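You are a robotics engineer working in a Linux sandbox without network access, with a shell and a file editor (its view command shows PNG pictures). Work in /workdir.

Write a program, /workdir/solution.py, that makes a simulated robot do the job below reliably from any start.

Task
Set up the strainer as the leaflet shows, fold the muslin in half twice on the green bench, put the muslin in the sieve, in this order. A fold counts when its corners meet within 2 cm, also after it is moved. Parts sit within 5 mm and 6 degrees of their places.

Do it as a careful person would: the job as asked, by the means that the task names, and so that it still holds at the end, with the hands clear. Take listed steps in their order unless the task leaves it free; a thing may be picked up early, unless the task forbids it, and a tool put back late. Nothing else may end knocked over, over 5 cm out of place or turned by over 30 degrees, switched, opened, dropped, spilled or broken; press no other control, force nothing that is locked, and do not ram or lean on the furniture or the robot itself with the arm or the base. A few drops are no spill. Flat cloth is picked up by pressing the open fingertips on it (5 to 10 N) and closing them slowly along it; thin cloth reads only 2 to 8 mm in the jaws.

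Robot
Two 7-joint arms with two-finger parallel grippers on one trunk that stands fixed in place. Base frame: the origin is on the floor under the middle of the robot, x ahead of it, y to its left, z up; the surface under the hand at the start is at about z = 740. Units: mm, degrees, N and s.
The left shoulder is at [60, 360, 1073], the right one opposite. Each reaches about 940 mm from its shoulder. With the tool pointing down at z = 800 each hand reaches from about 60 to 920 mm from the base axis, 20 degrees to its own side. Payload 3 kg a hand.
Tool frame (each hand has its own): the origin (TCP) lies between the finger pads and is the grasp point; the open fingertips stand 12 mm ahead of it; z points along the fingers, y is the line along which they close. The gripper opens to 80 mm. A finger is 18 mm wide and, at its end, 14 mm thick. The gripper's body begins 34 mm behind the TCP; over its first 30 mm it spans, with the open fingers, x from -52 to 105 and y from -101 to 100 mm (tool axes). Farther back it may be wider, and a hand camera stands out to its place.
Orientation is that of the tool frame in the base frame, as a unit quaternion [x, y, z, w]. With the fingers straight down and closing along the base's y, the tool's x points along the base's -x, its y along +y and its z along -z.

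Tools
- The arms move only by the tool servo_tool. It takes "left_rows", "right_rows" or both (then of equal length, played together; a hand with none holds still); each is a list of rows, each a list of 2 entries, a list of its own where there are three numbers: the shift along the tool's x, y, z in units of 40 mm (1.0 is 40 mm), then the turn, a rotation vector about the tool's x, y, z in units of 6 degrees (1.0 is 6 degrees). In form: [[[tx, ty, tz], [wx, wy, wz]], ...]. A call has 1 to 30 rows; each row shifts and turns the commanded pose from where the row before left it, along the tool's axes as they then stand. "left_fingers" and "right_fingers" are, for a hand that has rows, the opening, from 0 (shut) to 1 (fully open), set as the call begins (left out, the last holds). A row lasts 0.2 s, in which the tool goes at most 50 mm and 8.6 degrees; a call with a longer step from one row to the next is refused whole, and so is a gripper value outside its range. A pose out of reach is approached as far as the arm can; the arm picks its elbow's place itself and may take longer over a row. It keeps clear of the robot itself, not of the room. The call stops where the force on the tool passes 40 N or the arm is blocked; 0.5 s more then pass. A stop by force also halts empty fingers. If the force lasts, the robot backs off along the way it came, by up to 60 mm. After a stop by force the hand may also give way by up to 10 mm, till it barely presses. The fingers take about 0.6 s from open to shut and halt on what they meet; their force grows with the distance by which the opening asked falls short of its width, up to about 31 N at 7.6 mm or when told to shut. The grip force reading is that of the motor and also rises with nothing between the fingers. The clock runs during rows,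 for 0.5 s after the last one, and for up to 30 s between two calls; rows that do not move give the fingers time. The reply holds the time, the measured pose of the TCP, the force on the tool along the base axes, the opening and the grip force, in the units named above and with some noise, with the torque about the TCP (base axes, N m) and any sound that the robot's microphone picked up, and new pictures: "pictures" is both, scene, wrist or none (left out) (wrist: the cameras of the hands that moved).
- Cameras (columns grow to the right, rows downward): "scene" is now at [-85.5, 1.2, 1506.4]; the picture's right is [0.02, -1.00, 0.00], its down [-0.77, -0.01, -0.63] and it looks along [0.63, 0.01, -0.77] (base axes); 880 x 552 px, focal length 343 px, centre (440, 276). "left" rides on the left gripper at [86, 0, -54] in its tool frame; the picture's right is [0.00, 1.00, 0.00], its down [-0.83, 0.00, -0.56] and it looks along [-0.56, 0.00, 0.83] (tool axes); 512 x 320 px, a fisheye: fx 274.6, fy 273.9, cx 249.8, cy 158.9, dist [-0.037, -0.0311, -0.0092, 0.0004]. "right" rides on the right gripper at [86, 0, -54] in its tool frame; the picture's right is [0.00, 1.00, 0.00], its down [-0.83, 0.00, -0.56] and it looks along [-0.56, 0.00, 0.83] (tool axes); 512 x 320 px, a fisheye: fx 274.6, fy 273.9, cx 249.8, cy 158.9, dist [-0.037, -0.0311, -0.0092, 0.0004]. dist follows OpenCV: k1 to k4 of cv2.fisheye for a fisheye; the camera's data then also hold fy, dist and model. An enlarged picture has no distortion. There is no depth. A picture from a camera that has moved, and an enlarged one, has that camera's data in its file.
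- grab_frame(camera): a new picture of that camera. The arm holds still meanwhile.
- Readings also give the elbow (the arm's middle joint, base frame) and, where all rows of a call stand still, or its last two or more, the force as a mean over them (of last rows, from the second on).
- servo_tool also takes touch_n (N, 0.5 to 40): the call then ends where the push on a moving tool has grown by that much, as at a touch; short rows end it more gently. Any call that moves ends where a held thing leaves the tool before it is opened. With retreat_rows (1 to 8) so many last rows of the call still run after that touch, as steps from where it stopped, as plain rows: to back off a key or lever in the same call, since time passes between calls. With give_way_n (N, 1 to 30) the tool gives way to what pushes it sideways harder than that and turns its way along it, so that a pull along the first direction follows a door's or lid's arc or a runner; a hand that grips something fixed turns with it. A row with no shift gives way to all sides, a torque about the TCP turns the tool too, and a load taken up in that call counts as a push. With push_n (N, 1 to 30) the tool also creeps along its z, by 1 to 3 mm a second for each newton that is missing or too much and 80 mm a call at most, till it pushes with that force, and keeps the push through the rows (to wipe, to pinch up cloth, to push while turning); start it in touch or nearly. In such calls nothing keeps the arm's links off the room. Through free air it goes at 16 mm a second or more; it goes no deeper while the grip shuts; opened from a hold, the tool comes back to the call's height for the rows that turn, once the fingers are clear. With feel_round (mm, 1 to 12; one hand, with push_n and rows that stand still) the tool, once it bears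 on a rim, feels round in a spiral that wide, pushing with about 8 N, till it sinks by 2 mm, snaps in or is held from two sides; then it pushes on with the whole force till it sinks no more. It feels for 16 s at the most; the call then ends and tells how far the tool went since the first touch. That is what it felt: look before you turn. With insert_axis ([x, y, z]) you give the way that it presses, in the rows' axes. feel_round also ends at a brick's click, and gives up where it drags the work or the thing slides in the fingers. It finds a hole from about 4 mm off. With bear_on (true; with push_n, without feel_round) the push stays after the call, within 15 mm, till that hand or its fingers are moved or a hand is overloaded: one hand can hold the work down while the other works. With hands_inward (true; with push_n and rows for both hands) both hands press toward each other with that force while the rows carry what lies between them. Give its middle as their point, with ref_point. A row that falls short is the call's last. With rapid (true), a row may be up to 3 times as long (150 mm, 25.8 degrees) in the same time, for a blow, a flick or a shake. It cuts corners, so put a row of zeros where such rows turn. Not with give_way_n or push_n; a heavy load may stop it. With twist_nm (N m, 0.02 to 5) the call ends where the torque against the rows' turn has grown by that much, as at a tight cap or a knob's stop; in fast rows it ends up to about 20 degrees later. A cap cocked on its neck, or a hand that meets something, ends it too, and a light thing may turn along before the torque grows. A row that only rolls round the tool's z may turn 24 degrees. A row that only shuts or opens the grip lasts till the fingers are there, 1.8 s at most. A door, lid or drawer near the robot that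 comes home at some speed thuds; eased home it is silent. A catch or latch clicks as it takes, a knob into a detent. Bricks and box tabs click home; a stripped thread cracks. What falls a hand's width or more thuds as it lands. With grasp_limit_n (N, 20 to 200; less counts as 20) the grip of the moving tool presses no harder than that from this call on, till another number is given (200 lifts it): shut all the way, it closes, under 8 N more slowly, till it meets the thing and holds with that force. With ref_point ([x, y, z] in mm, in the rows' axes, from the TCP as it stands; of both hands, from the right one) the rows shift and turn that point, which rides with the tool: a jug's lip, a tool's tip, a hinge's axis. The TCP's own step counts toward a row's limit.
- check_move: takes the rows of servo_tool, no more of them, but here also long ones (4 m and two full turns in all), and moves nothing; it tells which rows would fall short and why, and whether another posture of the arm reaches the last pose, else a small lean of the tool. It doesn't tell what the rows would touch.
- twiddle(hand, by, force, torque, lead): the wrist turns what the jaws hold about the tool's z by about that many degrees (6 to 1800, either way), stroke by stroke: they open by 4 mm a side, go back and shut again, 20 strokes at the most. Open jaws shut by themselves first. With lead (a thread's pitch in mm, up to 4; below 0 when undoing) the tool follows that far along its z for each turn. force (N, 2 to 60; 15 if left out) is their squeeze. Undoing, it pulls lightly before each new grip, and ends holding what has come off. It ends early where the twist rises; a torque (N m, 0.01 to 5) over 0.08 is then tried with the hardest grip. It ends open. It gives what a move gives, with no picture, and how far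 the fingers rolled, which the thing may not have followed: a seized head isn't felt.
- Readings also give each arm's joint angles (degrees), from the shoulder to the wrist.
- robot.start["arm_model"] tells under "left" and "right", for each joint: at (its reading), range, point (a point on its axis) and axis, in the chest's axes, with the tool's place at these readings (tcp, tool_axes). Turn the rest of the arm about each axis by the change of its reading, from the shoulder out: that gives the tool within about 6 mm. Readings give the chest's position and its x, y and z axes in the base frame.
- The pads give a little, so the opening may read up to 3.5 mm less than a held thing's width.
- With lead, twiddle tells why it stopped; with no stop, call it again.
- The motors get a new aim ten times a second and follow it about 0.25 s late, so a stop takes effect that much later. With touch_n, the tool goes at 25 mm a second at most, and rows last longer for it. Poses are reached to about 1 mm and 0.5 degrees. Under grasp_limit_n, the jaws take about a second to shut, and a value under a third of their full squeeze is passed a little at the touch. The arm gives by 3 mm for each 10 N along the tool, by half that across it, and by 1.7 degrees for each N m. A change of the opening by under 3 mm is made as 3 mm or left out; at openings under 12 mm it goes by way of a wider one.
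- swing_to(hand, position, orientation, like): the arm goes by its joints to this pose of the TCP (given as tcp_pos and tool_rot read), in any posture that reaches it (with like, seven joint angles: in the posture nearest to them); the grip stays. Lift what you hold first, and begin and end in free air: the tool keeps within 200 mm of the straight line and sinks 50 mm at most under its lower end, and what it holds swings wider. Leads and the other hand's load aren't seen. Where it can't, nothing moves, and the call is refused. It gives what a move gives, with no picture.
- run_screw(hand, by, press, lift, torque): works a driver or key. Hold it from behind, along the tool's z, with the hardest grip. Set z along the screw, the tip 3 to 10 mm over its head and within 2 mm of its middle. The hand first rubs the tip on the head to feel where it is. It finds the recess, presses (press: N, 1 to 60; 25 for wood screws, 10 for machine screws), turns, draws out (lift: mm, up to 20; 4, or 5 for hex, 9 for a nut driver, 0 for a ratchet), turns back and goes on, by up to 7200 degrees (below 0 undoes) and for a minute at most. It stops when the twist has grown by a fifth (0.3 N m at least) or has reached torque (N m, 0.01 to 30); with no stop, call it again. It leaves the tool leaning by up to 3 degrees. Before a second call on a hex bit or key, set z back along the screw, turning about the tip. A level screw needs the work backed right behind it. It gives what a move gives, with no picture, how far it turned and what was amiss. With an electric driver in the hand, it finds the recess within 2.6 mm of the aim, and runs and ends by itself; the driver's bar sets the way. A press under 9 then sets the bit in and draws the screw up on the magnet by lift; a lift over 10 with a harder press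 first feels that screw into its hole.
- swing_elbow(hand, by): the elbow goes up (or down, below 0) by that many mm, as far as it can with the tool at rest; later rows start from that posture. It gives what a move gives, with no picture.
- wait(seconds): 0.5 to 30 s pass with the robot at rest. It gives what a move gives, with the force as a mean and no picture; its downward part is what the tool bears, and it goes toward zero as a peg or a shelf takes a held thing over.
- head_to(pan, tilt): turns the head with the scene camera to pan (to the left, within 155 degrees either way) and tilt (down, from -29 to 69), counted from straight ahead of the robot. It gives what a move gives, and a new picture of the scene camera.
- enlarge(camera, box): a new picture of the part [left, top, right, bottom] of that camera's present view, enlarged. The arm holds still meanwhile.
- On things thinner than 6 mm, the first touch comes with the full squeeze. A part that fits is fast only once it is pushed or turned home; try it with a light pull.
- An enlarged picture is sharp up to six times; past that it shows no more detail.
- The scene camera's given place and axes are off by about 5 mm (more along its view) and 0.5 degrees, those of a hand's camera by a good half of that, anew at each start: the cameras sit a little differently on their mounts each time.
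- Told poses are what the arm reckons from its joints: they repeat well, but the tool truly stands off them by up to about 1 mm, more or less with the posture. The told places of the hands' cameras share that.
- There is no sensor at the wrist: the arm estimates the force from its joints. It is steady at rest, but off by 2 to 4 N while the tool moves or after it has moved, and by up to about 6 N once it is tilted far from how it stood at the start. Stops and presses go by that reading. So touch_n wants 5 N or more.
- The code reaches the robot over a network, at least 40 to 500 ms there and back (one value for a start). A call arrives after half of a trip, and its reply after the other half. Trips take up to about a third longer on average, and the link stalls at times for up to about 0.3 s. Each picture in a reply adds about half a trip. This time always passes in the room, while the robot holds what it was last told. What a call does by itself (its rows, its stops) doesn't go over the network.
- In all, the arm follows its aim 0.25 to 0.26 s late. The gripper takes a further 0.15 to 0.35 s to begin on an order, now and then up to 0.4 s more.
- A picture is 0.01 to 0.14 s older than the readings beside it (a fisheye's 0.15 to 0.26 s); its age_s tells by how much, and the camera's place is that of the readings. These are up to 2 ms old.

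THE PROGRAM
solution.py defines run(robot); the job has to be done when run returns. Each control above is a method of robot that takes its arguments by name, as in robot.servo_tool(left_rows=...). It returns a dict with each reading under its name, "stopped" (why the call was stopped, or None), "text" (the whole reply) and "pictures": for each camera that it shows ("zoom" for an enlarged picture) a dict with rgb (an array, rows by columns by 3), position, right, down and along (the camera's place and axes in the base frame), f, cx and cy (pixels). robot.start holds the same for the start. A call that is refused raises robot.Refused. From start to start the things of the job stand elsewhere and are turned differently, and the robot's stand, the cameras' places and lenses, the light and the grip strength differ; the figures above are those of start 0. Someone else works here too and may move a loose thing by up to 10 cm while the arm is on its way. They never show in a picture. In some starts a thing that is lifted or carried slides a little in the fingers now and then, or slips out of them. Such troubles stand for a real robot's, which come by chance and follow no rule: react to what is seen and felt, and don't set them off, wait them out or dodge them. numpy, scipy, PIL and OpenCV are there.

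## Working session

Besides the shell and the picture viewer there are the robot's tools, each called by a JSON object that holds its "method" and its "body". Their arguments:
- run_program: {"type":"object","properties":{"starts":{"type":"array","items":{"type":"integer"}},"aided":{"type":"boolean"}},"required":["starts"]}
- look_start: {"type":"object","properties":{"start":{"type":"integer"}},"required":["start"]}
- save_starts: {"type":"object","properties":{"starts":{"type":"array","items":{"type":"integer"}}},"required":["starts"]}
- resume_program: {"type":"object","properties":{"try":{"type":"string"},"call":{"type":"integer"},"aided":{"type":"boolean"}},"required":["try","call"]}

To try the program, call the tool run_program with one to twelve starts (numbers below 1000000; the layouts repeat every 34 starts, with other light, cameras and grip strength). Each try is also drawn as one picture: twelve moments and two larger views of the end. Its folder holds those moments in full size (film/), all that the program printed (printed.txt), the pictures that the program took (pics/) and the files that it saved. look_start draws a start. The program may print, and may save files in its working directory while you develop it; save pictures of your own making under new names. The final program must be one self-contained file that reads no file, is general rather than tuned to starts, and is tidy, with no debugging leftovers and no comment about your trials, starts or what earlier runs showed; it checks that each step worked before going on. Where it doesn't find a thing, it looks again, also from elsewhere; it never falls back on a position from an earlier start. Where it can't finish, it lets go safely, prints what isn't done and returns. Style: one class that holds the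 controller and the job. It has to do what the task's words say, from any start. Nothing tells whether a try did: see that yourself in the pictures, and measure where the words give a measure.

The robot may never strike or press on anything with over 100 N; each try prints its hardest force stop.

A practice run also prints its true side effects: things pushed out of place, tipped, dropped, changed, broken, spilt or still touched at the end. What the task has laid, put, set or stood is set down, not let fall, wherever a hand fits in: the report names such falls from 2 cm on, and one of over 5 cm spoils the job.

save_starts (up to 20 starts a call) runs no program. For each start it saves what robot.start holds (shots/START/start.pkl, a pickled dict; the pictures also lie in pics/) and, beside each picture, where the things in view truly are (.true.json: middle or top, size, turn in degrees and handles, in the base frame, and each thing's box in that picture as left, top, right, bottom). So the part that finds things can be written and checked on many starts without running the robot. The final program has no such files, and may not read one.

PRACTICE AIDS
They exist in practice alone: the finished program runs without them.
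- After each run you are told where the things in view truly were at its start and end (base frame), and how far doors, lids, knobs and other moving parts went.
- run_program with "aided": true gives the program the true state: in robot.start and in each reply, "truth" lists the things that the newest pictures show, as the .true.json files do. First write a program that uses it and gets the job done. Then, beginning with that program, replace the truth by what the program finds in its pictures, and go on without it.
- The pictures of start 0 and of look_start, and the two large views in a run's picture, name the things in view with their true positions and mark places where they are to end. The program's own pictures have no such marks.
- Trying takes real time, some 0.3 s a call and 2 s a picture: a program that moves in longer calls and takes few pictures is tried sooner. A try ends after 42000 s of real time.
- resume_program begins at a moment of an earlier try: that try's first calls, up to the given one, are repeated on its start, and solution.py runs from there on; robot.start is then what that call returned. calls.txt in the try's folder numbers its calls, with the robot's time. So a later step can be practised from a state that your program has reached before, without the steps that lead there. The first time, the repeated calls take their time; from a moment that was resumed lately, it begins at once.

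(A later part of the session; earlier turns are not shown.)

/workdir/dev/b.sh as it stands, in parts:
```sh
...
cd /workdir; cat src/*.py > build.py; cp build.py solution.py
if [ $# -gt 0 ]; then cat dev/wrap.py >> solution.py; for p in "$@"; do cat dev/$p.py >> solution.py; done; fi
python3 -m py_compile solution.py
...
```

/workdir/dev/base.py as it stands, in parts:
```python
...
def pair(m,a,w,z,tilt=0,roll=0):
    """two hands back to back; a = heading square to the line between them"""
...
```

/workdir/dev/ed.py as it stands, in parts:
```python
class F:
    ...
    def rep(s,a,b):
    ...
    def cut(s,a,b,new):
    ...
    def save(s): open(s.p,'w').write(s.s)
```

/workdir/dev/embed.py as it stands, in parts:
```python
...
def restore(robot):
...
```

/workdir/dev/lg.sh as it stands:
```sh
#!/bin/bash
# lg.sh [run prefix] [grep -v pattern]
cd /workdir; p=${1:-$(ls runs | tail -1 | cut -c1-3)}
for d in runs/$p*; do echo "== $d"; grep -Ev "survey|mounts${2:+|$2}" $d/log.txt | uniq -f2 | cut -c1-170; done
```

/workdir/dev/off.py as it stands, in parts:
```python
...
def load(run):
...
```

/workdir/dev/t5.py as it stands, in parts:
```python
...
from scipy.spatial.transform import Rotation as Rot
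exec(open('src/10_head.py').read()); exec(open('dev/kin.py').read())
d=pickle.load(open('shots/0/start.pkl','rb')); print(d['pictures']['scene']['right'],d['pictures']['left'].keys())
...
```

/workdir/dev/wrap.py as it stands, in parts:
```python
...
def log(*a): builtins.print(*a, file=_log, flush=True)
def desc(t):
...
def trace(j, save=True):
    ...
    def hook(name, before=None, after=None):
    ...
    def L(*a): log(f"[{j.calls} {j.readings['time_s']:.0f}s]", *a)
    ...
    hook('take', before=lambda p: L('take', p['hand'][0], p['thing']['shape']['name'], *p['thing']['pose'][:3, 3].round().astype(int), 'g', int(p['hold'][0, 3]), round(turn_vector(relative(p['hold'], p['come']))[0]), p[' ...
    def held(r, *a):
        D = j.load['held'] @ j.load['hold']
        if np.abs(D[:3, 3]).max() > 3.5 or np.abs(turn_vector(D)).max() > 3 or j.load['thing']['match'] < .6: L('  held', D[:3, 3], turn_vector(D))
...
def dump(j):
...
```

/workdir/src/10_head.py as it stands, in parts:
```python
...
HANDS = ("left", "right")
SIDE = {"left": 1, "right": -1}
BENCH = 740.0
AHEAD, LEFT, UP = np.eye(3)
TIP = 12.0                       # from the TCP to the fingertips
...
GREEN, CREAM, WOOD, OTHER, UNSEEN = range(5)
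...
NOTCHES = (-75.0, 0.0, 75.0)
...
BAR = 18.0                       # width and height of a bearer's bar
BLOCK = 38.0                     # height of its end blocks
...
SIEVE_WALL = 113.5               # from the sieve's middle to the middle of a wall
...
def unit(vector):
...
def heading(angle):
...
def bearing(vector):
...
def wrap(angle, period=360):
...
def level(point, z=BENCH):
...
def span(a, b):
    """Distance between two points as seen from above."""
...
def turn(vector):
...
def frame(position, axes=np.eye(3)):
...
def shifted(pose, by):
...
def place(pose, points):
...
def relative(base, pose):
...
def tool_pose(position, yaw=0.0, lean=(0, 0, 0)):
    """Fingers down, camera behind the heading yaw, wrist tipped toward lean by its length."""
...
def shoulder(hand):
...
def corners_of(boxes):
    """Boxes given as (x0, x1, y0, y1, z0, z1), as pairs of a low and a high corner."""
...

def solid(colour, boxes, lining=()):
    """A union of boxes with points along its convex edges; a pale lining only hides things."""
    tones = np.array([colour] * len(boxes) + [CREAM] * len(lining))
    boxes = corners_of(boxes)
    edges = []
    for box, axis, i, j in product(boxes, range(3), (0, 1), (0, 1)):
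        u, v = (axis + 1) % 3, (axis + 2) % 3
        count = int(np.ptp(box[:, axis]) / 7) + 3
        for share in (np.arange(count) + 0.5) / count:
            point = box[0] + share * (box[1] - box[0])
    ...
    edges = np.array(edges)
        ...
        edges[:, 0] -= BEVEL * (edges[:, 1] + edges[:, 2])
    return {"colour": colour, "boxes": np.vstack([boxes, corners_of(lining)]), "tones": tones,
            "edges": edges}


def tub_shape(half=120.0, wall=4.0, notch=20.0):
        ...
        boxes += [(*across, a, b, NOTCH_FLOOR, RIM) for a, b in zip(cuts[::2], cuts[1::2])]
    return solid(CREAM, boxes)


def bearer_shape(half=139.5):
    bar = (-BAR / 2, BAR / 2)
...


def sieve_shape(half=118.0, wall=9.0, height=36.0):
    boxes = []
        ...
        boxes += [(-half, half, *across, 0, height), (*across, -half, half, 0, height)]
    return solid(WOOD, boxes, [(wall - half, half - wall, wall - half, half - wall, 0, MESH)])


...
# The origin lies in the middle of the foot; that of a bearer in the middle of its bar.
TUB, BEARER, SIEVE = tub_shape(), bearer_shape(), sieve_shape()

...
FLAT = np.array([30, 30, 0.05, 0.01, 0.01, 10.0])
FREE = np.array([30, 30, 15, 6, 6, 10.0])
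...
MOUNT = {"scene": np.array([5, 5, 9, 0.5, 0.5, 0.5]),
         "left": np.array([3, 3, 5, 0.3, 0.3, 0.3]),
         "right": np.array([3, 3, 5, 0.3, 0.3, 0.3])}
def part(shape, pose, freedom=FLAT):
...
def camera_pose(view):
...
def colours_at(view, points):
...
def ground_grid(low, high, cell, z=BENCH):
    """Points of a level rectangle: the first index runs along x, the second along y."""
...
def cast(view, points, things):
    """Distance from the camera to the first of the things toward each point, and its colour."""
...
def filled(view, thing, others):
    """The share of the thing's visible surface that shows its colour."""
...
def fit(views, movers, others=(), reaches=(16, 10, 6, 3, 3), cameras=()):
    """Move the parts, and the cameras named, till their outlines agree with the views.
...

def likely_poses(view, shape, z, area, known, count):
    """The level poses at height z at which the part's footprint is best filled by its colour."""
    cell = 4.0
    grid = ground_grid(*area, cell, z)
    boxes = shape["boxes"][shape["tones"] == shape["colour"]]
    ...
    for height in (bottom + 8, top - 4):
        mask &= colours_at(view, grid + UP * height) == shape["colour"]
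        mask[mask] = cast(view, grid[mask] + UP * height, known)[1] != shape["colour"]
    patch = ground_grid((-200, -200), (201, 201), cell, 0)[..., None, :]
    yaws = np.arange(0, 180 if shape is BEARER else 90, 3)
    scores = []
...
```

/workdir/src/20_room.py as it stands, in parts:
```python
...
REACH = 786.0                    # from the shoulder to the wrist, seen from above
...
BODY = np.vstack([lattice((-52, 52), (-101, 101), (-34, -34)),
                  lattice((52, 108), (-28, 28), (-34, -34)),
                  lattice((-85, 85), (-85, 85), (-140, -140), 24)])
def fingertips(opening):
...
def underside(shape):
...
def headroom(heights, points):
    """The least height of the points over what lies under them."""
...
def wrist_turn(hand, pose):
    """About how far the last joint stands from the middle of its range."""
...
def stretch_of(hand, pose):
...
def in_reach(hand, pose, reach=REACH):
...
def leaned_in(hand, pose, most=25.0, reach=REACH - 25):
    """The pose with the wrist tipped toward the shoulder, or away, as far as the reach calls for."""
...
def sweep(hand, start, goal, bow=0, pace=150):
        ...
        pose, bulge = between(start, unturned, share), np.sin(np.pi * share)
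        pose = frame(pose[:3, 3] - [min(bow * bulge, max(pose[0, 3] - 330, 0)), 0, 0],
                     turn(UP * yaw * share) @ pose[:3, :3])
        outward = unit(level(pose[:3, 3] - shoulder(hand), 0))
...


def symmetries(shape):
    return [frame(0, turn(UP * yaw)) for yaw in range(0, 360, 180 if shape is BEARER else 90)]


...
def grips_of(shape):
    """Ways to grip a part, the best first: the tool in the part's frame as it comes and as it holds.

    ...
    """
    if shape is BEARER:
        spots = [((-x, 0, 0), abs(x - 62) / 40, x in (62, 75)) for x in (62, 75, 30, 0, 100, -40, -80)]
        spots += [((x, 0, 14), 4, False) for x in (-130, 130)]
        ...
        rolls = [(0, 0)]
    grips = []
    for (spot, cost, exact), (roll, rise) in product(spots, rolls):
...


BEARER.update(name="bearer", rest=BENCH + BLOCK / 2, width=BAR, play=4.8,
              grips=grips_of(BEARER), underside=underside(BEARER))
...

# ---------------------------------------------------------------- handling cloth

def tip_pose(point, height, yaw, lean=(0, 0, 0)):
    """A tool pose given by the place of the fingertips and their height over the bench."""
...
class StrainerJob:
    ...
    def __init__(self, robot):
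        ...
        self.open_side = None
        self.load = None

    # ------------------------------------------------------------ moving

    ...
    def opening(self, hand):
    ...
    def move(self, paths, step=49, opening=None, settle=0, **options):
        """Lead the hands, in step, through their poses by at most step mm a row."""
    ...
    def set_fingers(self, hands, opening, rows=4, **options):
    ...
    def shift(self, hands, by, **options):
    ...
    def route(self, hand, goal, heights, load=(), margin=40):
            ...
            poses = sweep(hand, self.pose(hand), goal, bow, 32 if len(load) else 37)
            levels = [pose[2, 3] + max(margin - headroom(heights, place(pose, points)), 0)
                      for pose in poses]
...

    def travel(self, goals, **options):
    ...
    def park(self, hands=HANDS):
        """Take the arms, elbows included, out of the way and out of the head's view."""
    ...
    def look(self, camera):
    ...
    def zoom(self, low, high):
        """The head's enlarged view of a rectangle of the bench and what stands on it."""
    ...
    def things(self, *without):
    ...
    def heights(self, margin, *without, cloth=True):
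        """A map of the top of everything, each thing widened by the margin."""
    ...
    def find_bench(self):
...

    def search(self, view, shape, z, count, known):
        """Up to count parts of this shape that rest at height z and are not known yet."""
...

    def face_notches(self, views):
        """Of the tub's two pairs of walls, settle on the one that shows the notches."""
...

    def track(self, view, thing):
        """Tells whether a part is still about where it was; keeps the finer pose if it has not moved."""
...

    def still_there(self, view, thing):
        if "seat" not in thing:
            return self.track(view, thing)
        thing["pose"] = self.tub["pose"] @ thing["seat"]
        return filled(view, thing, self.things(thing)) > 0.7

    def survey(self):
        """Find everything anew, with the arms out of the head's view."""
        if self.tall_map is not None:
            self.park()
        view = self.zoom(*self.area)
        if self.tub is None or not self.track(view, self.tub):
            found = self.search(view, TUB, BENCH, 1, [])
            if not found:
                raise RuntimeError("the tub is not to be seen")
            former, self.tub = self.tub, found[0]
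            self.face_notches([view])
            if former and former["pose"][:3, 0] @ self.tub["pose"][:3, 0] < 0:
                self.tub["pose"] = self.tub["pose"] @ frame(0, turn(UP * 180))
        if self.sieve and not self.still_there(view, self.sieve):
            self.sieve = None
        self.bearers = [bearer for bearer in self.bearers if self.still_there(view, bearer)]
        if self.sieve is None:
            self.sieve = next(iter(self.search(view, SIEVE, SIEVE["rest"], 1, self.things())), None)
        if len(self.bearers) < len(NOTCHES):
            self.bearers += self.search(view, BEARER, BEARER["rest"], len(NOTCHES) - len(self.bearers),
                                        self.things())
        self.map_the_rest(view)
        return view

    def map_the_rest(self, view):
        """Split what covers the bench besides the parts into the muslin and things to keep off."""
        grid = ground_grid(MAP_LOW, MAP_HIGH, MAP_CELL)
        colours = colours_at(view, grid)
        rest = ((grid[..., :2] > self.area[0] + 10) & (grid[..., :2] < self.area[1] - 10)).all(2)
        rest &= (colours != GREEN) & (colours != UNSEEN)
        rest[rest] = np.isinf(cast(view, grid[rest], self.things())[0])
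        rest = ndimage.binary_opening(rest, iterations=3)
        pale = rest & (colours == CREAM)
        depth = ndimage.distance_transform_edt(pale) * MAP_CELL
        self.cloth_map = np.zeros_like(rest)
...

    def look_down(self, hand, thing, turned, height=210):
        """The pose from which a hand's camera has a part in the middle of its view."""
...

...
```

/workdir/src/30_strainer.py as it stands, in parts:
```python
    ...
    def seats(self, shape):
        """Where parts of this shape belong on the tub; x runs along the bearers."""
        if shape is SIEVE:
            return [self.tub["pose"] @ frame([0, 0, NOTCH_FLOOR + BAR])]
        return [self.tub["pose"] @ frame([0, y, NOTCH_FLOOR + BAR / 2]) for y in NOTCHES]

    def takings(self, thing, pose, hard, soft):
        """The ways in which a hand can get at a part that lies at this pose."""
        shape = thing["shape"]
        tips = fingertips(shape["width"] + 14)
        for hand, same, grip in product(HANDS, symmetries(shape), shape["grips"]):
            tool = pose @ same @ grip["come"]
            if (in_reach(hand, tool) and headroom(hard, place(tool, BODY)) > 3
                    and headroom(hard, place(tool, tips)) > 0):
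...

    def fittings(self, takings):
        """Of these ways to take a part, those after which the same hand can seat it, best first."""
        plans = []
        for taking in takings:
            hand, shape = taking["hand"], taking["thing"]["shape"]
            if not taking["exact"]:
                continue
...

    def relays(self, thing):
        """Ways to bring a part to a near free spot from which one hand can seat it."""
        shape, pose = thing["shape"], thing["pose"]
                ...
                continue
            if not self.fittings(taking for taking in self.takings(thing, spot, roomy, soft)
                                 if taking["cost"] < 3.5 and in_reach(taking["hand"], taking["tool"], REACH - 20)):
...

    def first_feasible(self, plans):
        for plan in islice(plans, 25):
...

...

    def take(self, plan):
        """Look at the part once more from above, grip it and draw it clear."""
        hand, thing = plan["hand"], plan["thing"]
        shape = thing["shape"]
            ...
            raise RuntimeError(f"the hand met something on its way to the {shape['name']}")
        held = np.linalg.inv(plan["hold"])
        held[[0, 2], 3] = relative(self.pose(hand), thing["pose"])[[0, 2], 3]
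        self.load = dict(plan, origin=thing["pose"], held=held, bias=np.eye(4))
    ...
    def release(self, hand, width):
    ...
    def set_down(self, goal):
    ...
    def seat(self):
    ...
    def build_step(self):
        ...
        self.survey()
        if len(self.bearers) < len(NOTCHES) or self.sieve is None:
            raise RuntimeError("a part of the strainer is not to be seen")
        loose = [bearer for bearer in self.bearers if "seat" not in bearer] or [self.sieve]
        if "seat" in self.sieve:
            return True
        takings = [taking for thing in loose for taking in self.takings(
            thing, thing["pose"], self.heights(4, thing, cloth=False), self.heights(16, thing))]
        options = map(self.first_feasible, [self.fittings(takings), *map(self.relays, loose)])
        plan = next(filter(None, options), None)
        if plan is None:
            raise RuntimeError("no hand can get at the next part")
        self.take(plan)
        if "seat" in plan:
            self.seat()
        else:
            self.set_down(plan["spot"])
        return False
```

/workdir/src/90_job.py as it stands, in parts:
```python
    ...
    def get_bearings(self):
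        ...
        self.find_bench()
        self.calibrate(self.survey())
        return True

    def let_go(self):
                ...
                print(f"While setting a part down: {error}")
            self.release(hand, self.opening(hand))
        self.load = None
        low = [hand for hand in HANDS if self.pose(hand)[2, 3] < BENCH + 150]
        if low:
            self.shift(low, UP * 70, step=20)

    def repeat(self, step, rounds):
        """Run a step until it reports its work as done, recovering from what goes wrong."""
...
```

View /workdir/view/a.png

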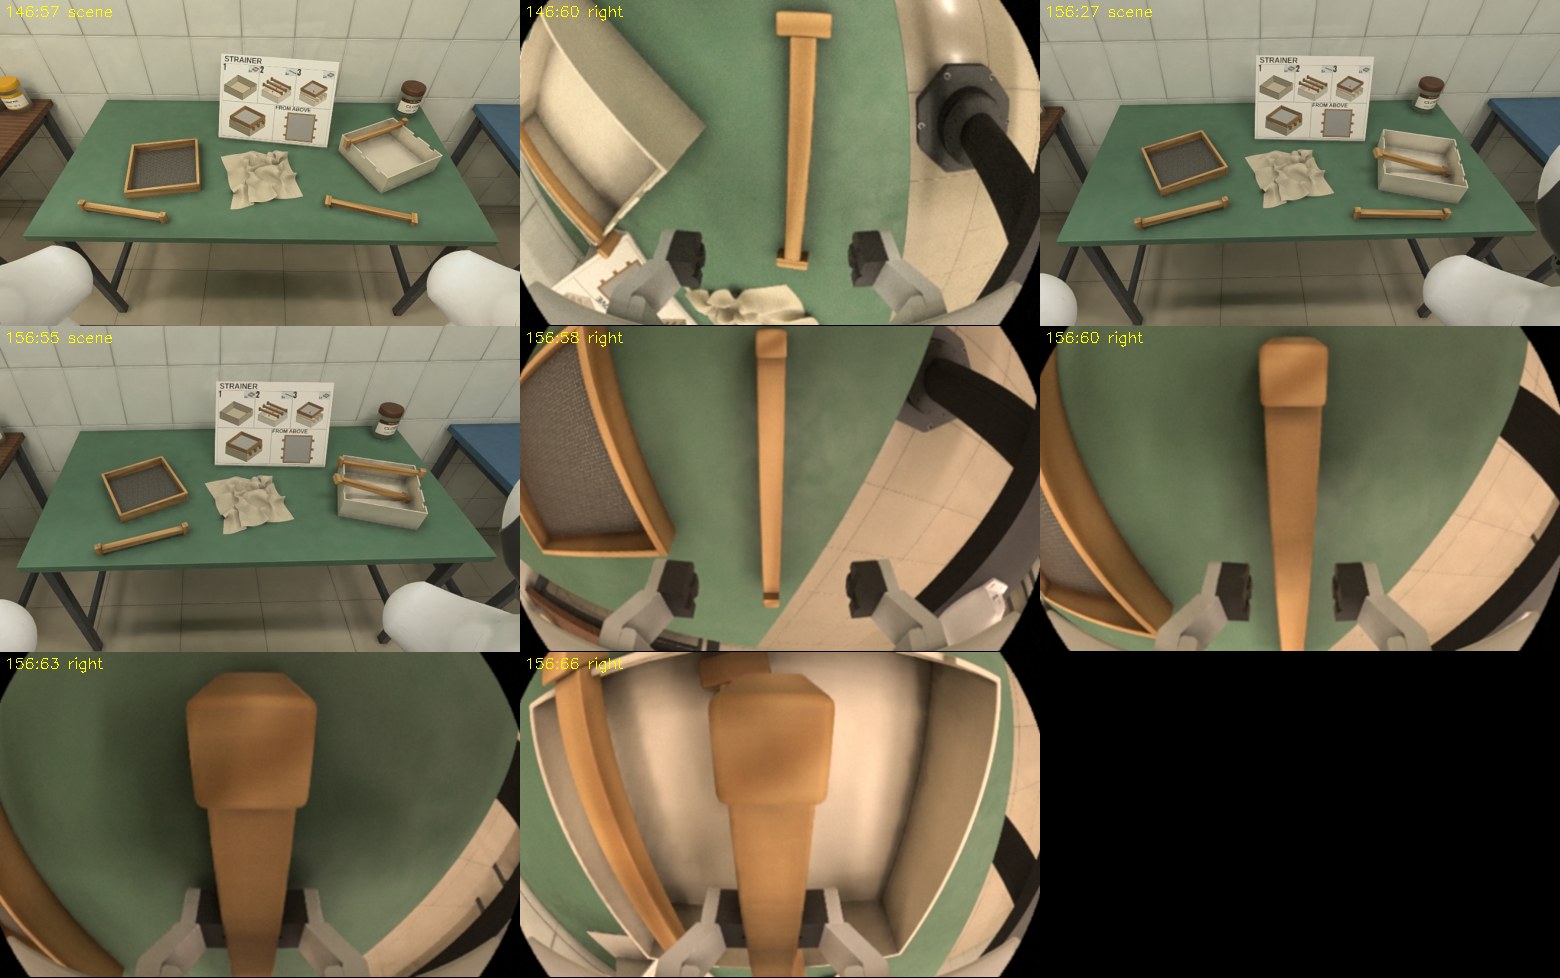

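```bash
cd /workdir && cp -r src dev/src_bak1 && python3 - <<'E'
exec(open('/workdir/dev/ed.py').read())
h=F('src/10_head.py')
h.cut("def bearer_shape","def sieve_shape",'''def bearer_shape(wide, high, half=139.5):
    bar = (-BAR / 2, BAR / 2)
    blocks = [(s * (half - BAR), s * half, -wide / 2, wide / 2, -high / 2, high / 2) for s in (-1, 1)]
    return solid("bearer", WOOD, [(BAR - half, half - BAR, *bar, *bar)] + blocks)


''')
h.rep("def solid(colour, boxes","def solid(name, colour, boxes").rep('''{"colour": colour, "boxes": np.vstack([boxes, corners_of(lining)]), "tones": tones,
            "edges": edges}''','''{"name": name, "colour": colour, "boxes": np.vstack([boxes, corners_of(lining)]),
            "tones": tones, "edges": edges, "period": 180 if name == "bearer" else 90}''')
h.rep("solid(CREAM, boxes)",'solid("tub", CREAM, boxes)').rep("solid(WOOD, boxes, [",'solid("sieve", WOOD, boxes, [')
h.rep("TUB, BEARER, SIEVE = tub_shape(), bearer_shape(), sieve_shape()","TUB, SIEVE = tub_shape(), sieve_shape()\nBEARER, TOPPLED = bearer_shape(BAR, BLOCK), bearer_shape(BLOCK, BAR)")
h.rep("np.arange(0, 180 if shape is BEARER else 90, 3)",'np.arange(0, shape["period"], 3)')
h.rep("def likely_poses(view, shape, z, area, known, count):","def likely_poses(view, shape, colours, area, known, count):").rep('''"""The level poses at height z at which the part's footprint is best filled by its colour."""''','''"""The poses on the bench at which the part's footprint is best filled by these colours."""''')
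h.rep("grid = ground_grid(*area, cell, z)",'grid = ground_grid(*area, cell, shape["rest"])').rep('mask &= colours_at(view, grid + UP * height) == shape["colour"]','mask &= np.isin(colours_at(view, grid + UP * height), colours)')
h.rep('''"period": 180 if name == "bearer" else 90}''','''"rest": BENCH - boxes[:, 0, 2].min(),
            "period": 180 if name == "bearer" else 90}''')
h.s+='''

def stray_wood(views, spot, known, cell=5.0):
    """Clouds of points near a spot at which all views show wood that the known parts do not explain."""
    grid = level(spot) + np.moveaxis(np.mgrid[-320:320:cell, -320:320:cell, 4:230:cell], 0, -1)
    kept = sum(colours_at(view, grid) == WOOD for view in views) >= 3
    points = grid[kept]
    votes = np.zeros(len(points))
    for view in views:
        depth, tone = cast(view, points, known + view["hand"])
        colours = colours_at(view, points)
        in_sight = (depth > np.linalg.norm(points - camera_pose(view)[:3, 3], axis=1)) & (colours != UNSEEN)
        votes += in_sight * np.where(colours == WOOD, tone != WOOD, -len(views))
    kept[kept] = votes >= 2
    pieces = ndimage.label(ndimage.binary_dilation(kept, iterations=3))[0][kept]
    clouds = [grid[kept][pieces == piece] for piece in np.unique(pieces)]
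    return sorted((cloud for cloud in clouds if np.linalg.norm(np.ptp(cloud, axis=0)) > 150), key=len)[::-1]


def free_poses(shape, cloud):
    """Poses of a wooden part that are worth trying on a cloud of points."""
    axes = np.linalg.svd(cloud - cloud.mean(0), full_matrices=False)[2]
    if shape is SIEVE:
        normal = axes[2] * np.sign(axes[2, 2])
        trials = [np.transpose([axes[0], np.cross(normal, axes[0]), normal]) @ turn(UP * yaw) for yaw in range(0, 90, 3)]
        trials = [min(trials, key=lambda trial: np.ptp(np.percentile(cloud @ trial, [2, 98], axis=0), axis=0).sum())]
    else:
        across = unit(np.cross(UP, axes[0]))
        trials = [np.transpose([axes[0], across, np.cross(axes[0], across)]) @ turn(AHEAD * roll)
                  for roll in range(0, 180, 45)]
    for trial in trials:
        ends = np.percentile(cloud @ trial, [1, 99], axis=0)
        ends -= [shape["boxes"][:, 0].min(0), shape["boxes"][:, 1].max(0)]
        for offset in product(*[pair if np.ptp(pair) > 20 else [pair.mean()] for pair in ends.T]):
            yield frame(trial @ offset, trial)


def right_way_up(bearer):
    """The same bearer as a standing or a toppled one, whichever has its z axis most nearly up."""
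    return max((dict(bearer, shape=shape, pose=bearer["pose"] @ frame(0, turn(AHEAD * 90 * k)))
                for k, shape in enumerate([BEARER, TOPPLED] * 2)), key=lambda option: option["pose"][2, 2])
'''; h.save()

r=F('src/20_room.py')
r.rep("pose = frame(pose[:3, 3] - [min(bow * bulge, max(pose[0, 3] - 330, 0)), 0, 0],\n                     turn(UP * yaw * share) @ pose[:3, :3])","pose = frame(pose[:3, 3] - bow * bulge * AHEAD, turn(UP * yaw * share) @ pose[:3, :3])")
r.rep("range(0, 360, 180 if shape is BEARER else 90)",'range(0, 360, shape["period"])')
r.cut("    if shape is BEARER:\n        spots","    grips = []",'''    if shape is SIEVE:
        spots = [((x, y, 21), abs(x) / 15, x == 0) for x in (0, 50, -50) for y in (SIEVE_WALL, -SIEVE_WALL)]
        rolls = [(0, 0)]
    else:
        spots = [((-x, 0, 0), abs(x - 62) / 40, x in (62, 75) and shape is BEARER)
                 for x in (62, 75, 30, 0, 100, -40, -80)]
        spots += [((x, 0, 14 if shape is BEARER else 0), 4, False) for x in (-130, 130)]
        rolls = [(0, 0), (0, 4), (12, 4), (-12, 4), (18, 4), (-18, 4), (24, 6), (-24, 6)]
        if shape is TOPPLED:
            rolls = [(0, 6), (12, 10), (-12, 10)]
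''')
r.cut('BEARER.update(name=',"\n\n# ---------------------------------------------------------------- handling",'''def tipping(side):
    """The tool's poses, in a toppled bearer's frame, that stand it up by the wing of an end block."""
    pivot = frame([0, -side * BLOCK / 2, -BAR / 2])
    grip = relative(pivot, tool_pose([130.5, side * 17.2, -1.5], 90 * side, 42 * side * LEFT) @ frame([0, 0, -TIP]))
    return [pivot @ frame(0, turn(AHEAD * side * angle)) @ grip for angle in range(0, 81, 5)]


for _shape, _width, _play in ((BEARER, BAR, 4.8), (TOPPLED, BAR, 0), (SIEVE, 9.0, 3.8)):
    _shape.update(width=_width, play=_play, grips=grips_of(_shape), underside=underside(_shape))
''')
r.rep('''            levels = [pose[2, 3] + max(''','''            if bow > 0 and min(pose[0, 3] for pose in poses) < min(self.area[0, 0] + 70, poses[0][0, 3]):
                continue
            levels = [pose[2, 3] + max(''')
r.rep("        self.load = None\n","        self.load = None\n        self.grips_tried = []\n")
r.cut("    def search(self, view","    def face_notches",'''    def search(self, view, shape, count):
        """Up to count wooden parts of this shape that stand on the bench and are not known yet."""
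        found = [part(shape, pose) for pose in likely_poses(view, shape, [WOOD], self.area, self.things(), count + 2)]
        for thing in found:
            fit([view], [thing], self.things())
        found.sort(key=lambda thing: -thing["match"])
        return [thing for thing in found[:count] if thing["match"] > 0.55]

    def find_tub(self, view):
        """Search the bench for the tub with whatever has been seated on it."""
        riders = [thing for thing in self.things() if "seat" in thing]
        options = [part(TUB, pose) for pose in
                   likely_poses(view, TUB, [CREAM, WOOD] if self.tub else [CREAM], self.area, [], 3)]
        for option in options:
            if self.tub:
                option["pose"] = max((option["pose"] @ same for same in symmetries(TUB)),
                                     key=lambda pose: pose[:3, 0] @ self.tub["pose"][:3, 0])
            for reaches in ((24, 16, 10), (6, 3, 3)):
                fit([view], [option], [part(rider["shape"], option["pose"] @ rider["seat"]) for rider in riders], reaches)
        options = [option for option in options if option["match"] > 0.5]
        if not options:
            raise RuntimeError("the tub is not to be seen")
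        self.tub = max(options, key=lambda option: option["match"])
        if not riders:
            self.face_notches([view])

''')
r.cut("    def still_there(self","    def map_the_rest",'''    def still_there(self, view, thing):
        if "seat" not in thing:
            return "lost" not in thing and self.track(view, thing)
        thing["pose"] = self.tub["pose"] @ thing["seat"]
        return filled(view, thing, self.things(thing)) > 0.7

    def missing(self):
        return [SIEVE] * (self.sieve is None) + [BEARER] * (len(NOTCHES) - len(self.bearers))

    def survey(self):
        """Check where everything is, with the arms out of the head's view."""
        self.park()
        view = self.zoom(*self.area)
        if not self.track(view, self.tub):
            self.find_tub(view)
        gone = [thing for thing in self.things(self.tub) if not self.still_there(view, thing)]
        left = self.things(self.tub, *gone)
        self.sieve = next((thing for thing in left if thing["shape"] is SIEVE), None)
        self.bearers = [thing for thing in left if thing["shape"] is not SIEVE]
        if self.missing():
            self.hunt(view, [thing["pose"][:3, 3] for thing in gone])
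        self.map_the_rest(view)

    def hunt(self, view, spots):
        """Look from all round for the missing parts, which may lie any way: at these spots, then all over."""
        front = self.area[0, 0]
        for x, y, _ in spots + [(front + 190, y, 0) for y in (-480, -200, 80, 360)]:
            spot = level((np.clip(x, front + 100, 800), y), BENCH + 60)
            views = [view] + self.look_round({"left" if y > 0 else "right": spot})
            for shape in self.missing():
                self.make_out(views, spot, shape)
            if not self.missing():
                return
        raise RuntimeError(f"a {self.missing()[0]['name']} is nowhere to be seen")

    def make_out(self, views, spot, shape):
        options = [part(shape, pose, FREE) for cloud in stray_wood(views, spot, self.things())[:3]
                   for pose in free_poses(shape, cloud)]
        for option in options:
            fit(views, [option], self.things(), reaches=(20, 12, 6))
        options = sorted(options, key=lambda option: -option["match"])[:4]
        for option in options:
            fit(views, [option], self.things(), reaches=(10, 6, 3, 3))
        best = dict(max(options, key=lambda option: option["match"], default={"match": 0}), freedom=FLAT)
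        if best["match"] > 0.6 and shape is SIEVE:
            self.sieve = best
        elif best["match"] > 0.6:
            self.bearers.append(right_way_up(best))

''')
r.cut("    def look_down(self",None,'''    def look_round(self, spots):
        """Views from three sides of the spot that is given for each hand."""
        views = []
        for turned in (55, -45, -145):
            yaws = {hand: bearing(spot - shoulder(hand)) + turned * SIDE[hand] for hand, spot in spots.items()}
            self.travel({hand: leaned_in(hand, tool_pose(spots[hand] - 70 * heading(yaw) + UP * 210, yaw))
                         for hand, yaw in yaws.items()}, opening=80, settle=2)
            views += [self.look(hand) for hand in spots]
        return views

    def calibrate(self, view):
        """Learn how the cameras sit on their mounts from views of the same parts from all round."""
        others = [self.sieve] if self.sieve else self.bearers
        spots = [place(thing["pose"], UP * thing["shape"]["boxes"][:, 1, 2].max()) for thing in (self.tub, *others)]
        spots.sort(key=lambda spot: spot[1])
        if spots[-1][1] - spots[0][1] < 350:
            raise RuntimeError("too few parts of the strainer are to be seen")
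        views = [view] + self.look_round({"left": spots[-1], "right": spots[0]})
        fit(views, self.things(), reaches=(30, 30, 20, 12), cameras=["scene"])
        self.face_notches(views)
        fit(views, self.things(), reaches=(10, 6, 4, 3, 3), cameras=MOUNT)
        self.find_bench()
        self.map_the_rest(view)
''')

s=F('src/30_strainer.py')
s.cut("    def takings(self","    def fittings",'''    def effort(self, hand, tool):
        """How awkward a grip is for the arm; one that has been tried before counts as worse."""
        tips = fingertips(30)
        repeats = sum(np.allclose(place(tool, tips), place(tried, tips), atol=10) for tried in self.grips_tried)
        return abs(wrist_turn(hand, tool)) / 200 + stretch_of(hand, tool) / 400 + 4 * repeats ** 2

    def takings(self, thing, pose, hard, soft):
        """The ways in which a hand can get at a part that lies at this pose."""
        shape = thing["shape"]
        tips = fingertips(shape["width"] + 14)
        for hand, same, grip in product(HANDS, symmetries(shape), shape["grips"]):
            tool = pose @ same @ grip["come"]
            if (tool[2, 2] < -0.45 and in_reach(hand, tool) and headroom(hard, place(tool, BODY)) > 3
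                    and headroom(hard, place(tool, tips)) > 0):
                on_cloth = headroom(soft, place(tool, tips)) < 0
                yield dict(grip, hand=hand, same=same, thing=thing, tool=tool,
                           cost=grip["cost"] + 4 * on_cloth + self.effort(hand, tool))

    def tippings(self, thing, pose, heights):
        """The ways to stand a toppled bearer up where it lies, best first."""
        plans = []
        if thing["shape"] is TOPPLED and pose[2, 2] > 0.995 and pose[2, 3] < TOPPLED["rest"] + 3:
            for hand, same, side in product(HANDS, symmetries(TOPPLED), (1, -1)):
                path = [pose @ same @ tool for tool in tipping(side)[::8]]
                if all(in_reach(hand, tool) and headroom(heights, place(tool, np.vstack([BODY, fingertips(32)]))) > -1
                       for tool in path):
                    plans.append({"hand": hand, "same": same, "thing": thing, "side": side, "come": tipping(side)[0],
                                  "tool": path[0], "end": path[-1], "cost": self.effort(hand, path[0])})
        return sorted(plans, key=lambda plan: plan["cost"])

''')
s.rep('''            if not taking["exact"]:''','''            if not taking["exact"] or taking["cost"] > 16:''')
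s.rep('''"""Ways to bring a part to a near free spot from which one hand can seat it."""''','''"""Ways to bring a part to a near free spot where one hand can stand it up, or take and seat it."""''')
s.cut("            if not self.fittings(taking for","            plans = []\n            for taking, same",'''            easy = (taking for taking in self.takings(thing, spot, roomy, soft)
                    if taking["cost"] < 3.5 and in_reach(taking["hand"], taking["tool"], REACH - 20))
            if not (self.tippings(thing, spot, soft)[1:] if shape is TOPPLED else self.fittings(easy)):
                continue
''')
s.rep('''> 8:
            raise''','''> 8:
            thing["lost"] = True
            raise''')
s.rep('''    def take(self, plan):
        """Look at the part once more from above, grip it and draw it clear."""
''','''    def reach_for(self, plan):
        """Look at the part once more from above and bring the open fingers round it."""
        self.grips_tried.append(plan["tool"])
''')
s.rep('''        held = np.linalg.inv(plan["hold"])
''','''
    def tip_up(self, plan):
        hand, thing = plan["hand"], plan["thing"]
        self.reach_for(plan)
        self.set_fingers([hand], 0)
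        thing["lost"] = True
        try:
            self.move({hand: [thing["pose"] @ tool for tool in tipping(plan["side"])]}, settle=1)
        finally:
            self.release(hand, BAR)

    def take(self, plan):
        """Grip the part and draw it clear."""
        hand, thing = plan["hand"], plan["thing"]
        self.reach_for(plan)
        shape, tool = thing["shape"], self.pose(hand)
        held = np.linalg.inv(plan["hold"])
''').rep('relative(self.pose(hand), thing["pose"])[[0, 2], 3]','relative(tool, thing["pose"])[[0, 2], 3]')
s.cut("        if len(self.bearers) < len(NOTCHES) or self.sieve is None:",None,'''        loose = [bearer for bearer in self.bearers if "seat" not in bearer]
        if not loose and "seat" in self.sieve:
            return True
        if loose and span(self.sieve["pose"][:3, 3], self.tub["pose"][:3, 3]) < 200:
            self.sieve.pop("seat", None)
            options = [self.relays(self.sieve)]
        else:
            options = self.options(loose or [self.sieve])
        plan = next(filter(None, map(self.first_feasible, options)), None)
        if plan is None:
            raise RuntimeError("no hand can get at the next part")
        if "side" in plan:
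            self.tip_up(plan)
        elif "seat" in plan:
            self.take(plan)
            self.seat()
        else:
            self.take(plan)
            self.set_down(plan["spot"])
        return False
''')
s.rep("    def first_feasible(self",'''    def options(self, loose):
        """Lists of plans for the loose parts, the most direct first; what lies on the tub goes first."""
        loose = [thing for thing in loose if thing["pose"][2, 3] > thing["shape"]["rest"] + 12
                 or span(thing["pose"][:3, 3], self.tub["pose"][:3, 3]) < 100] or loose
        yield self.fittings(taking for thing in loose for taking in self.takings(
            thing, thing["pose"], self.heights(4, thing, cloth=False), self.heights(16, thing)))
        for thing in loose:
            yield self.tippings(thing, thing["pose"], self.heights(4, thing))
        yield from map(self.relays, loose)

    def first_feasible(self''')
j=F('src/90_job.py')
j.rep("        self.calibrate(self.survey())\n",'''        view = self.zoom(*self.area)
        self.tub, self.sieve, self.bearers = None, None, []
        self.find_tub(view)
        self.sieve = next(iter(self.search(view, SIEVE, 1)), None)
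        self.bearers = self.search(view, BEARER, len(NOTCHES))
        self.map_the_rest(view)
        self.calibrate(view)
''')
j.rep('''            self.release(hand, self.opening(hand))
        self.load = None
        low = [hand for hand in HANDS if self.pose(hand)[2, 3] < BENCH + 150]
        if low:
            self.shift(low, UP * 70, step=20)''','''            self.release(hand, self.opening(hand))
        if self.load:
            self.load["thing"].update(lost=True, pose=self.pose(self.load["hand"]) @ self.load["held"])
            self.load = None
        low = [hand for hand in HANDS if self.pose(hand)[2, 3] < BENCH + 200]
        if low:
            self.move({hand: leaned_in(hand, shifted(self.pose(hand), UP * 90)) for hand in low}, step=20)''')
w=F('dev/wrap.py')
w.rep("    def held(r",'''    hook('tip_up', before=lambda p: L('tip up', p['hand'], p['tool'][:3, 3], p['side']))
    hook('hunt', before=lambda v, s: L('hunt', *[x.round() for x in s]), after=lambda r, *a: L('  found', *[('TOPPLED ' if t['shape'] is TOPPLED else '') + desc(t) for t in [j.sieve, j.bearers[-1]]]))
    def held(r''')
E
cat > dev/r9.py <<'E'
def run(robot):
    j=restore(robot)
    try:
        j.bearers[-1]['lost']=True
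        j.repeat(j.build_step,7); j.L('BUILT')
    except Exception: log(*[l for l in traceback.format_exc().splitlines() if "^" not in l][-5:])
    finally: dump(j)
E
python3 dev/embed.py 051_start146; dev/b.sh st r9
```

```text
(no output)
```

{"method": "resume_program", "body": {"try": "051_start146", "call": 57}}

```text
start 146: the program ran to its end; ended at 389 s after 129 calls; force stops 1, the hardest at 40 N; side effects: none; picture: runs/070_start146/film.png
truly, at the start (base frame, mm): straining tub middle [751.0, -448.0, 777.0], turned 117.0 degrees; wooden bearer middle [489.0, 422.0, 759.0], turned 81.0 degrees; wooden bearer middle [438.0, -4.0, 759.0], turned -91.0 degrees; wooden bearer middle [518.0, -384.0, 759.0], turned 81.0 degrees; sieve middle [687.0, 338.0, 758.0], turned 10.0 degrees; muslin middle [667.0, 3.0, 750.0], its own corners [[517.0, 98.0, 741.0], [574.0, -136.0, 741.0], [784.0, -93.0, 741.0], [759.0, 152.0, 741.0]], 57% lying open; green bench top [770.0, 0.0, 740.0], turned -90.0 degrees; sieve top [687.0, 338.0, 744.0], turned 10.0 degrees
truly, at the end (base frame, mm): straining tub middle [752.0, -449.0, 777.0], turned 117.0 degrees; wooden bearer middle [437.0, 375.0, 759.0], turned 90.0 degrees; wooden bearer middle [818.0, -414.0, 814.0], turned 117.0 degrees; wooden bearer middle [751.0, -449.0, 814.0], turned -63.0 degrees; sieve middle [687.0, 338.0, 758.0], turned 10.0 degrees; muslin middle [667.0, 3.0, 750.0], its own corners [[517.0, 98.0, 741.0], [574.0, -136.0, 741.0], [784.0, -93.0, 741.0], [759.0, 152.0, 741.0]], 57% lying open; green bench top [770.0, 0.0, 740.0], turned -90.0 degrees; sieve top [687.0, 338.0, 744.0], turned 10.0 degrees
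```

```bash
cd /workdir && dev/lg.sh
```

```text
== runs/070_start146
[2 115s] hunt [ 513. -339.  759.]
[8 131s]   found [686.9 337.6 739.9] [10.3  0.   0. ] m0.99 TOPPLED [ 514.2 -339.3  748.5] [75.6  0.  -3.8] m0.96
[9 131s] tip up right [ 521.9 -206.5  754.2] 1
[14 139s] STOP stopped in row 1 (right hand): the force on the tool passed its limit at 40 N (the readings are from after the stop); th
[14 142s] PRINT Trying again: stopped in row 1 (right hand): the force on the tool passed its limit at 40 N (the readings are from after the stop); the commanded pose is 
[18 149s] tip up right [ 522.9 -206.4  754.2] 1
[30 183s] hunt [ 515. -339.  749.]
[36 198s]   found [686.9 337.6 739.9] [10.3  0.   0. ] m0.99 [ 543.7 -346.5  758. ] [75.6  0.  -0.5] m0.96
[37 198s] take r bearer 544 -347 758 g -62 18 
[48 216s] STOP stopped in row 9 (right hand): the held thing left the tool; the commanded pose is now the measured one
[48 219s] PRINT Trying again: stopped in row 9 (right hand): the held thing left the tool; the commanded pose is now the measured one
[51 224s] hunt [ 593. -377.  857.]
[57 239s]   found [686.9 337.6 739.9] [10.3  0.   0. ] m0.99 TOPPLED [ 563.2 -352.9  748.6] [41.6  0.  -2.4] m0.95
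[58 239s] tip up right [ 448.7 -420.5  755.1] -1
[63 250s] PRINT Trying again: the hand met something on its way to the bearer
[67 259s] tip up right [ 449.  -420.8  755.1] -1
[80 295s] hunt [ 563. -353.  749.]
[86 311s]   found [686.9 337.6 739.9] [10.3  0.   0. ] m0.99 [ 584.2 -375.4  758.3] [41.   0.   1.1] m0.97
[87 311s] take r bearer 584 -375 758 g -75 24 
[96 327s]   held [-0.6  0.1  1.9] [-3.1 -0.5  0.1]
[104 341s]   rub 2.0 [-0.2 -0.1  5. ] [-1.3 -1.   0.2]
[108 352s]   held [-0.4  0.2  0.4] [ 3.1  0.1 -0.1]
[113 362s]   seated [ 1.5  0.4 -2.6] [-0.1  0.1  0.5] m0.97
[115 362s] take l bearer 488 421 759 g -62 0 [436. 373.]
  File "solution.py", line 1631, in run     j.repeat(j.build_step,7); j.L('BUILT')   File "solution.py", line 1535, in repeat     raise RuntimeError("it did not work in t
```

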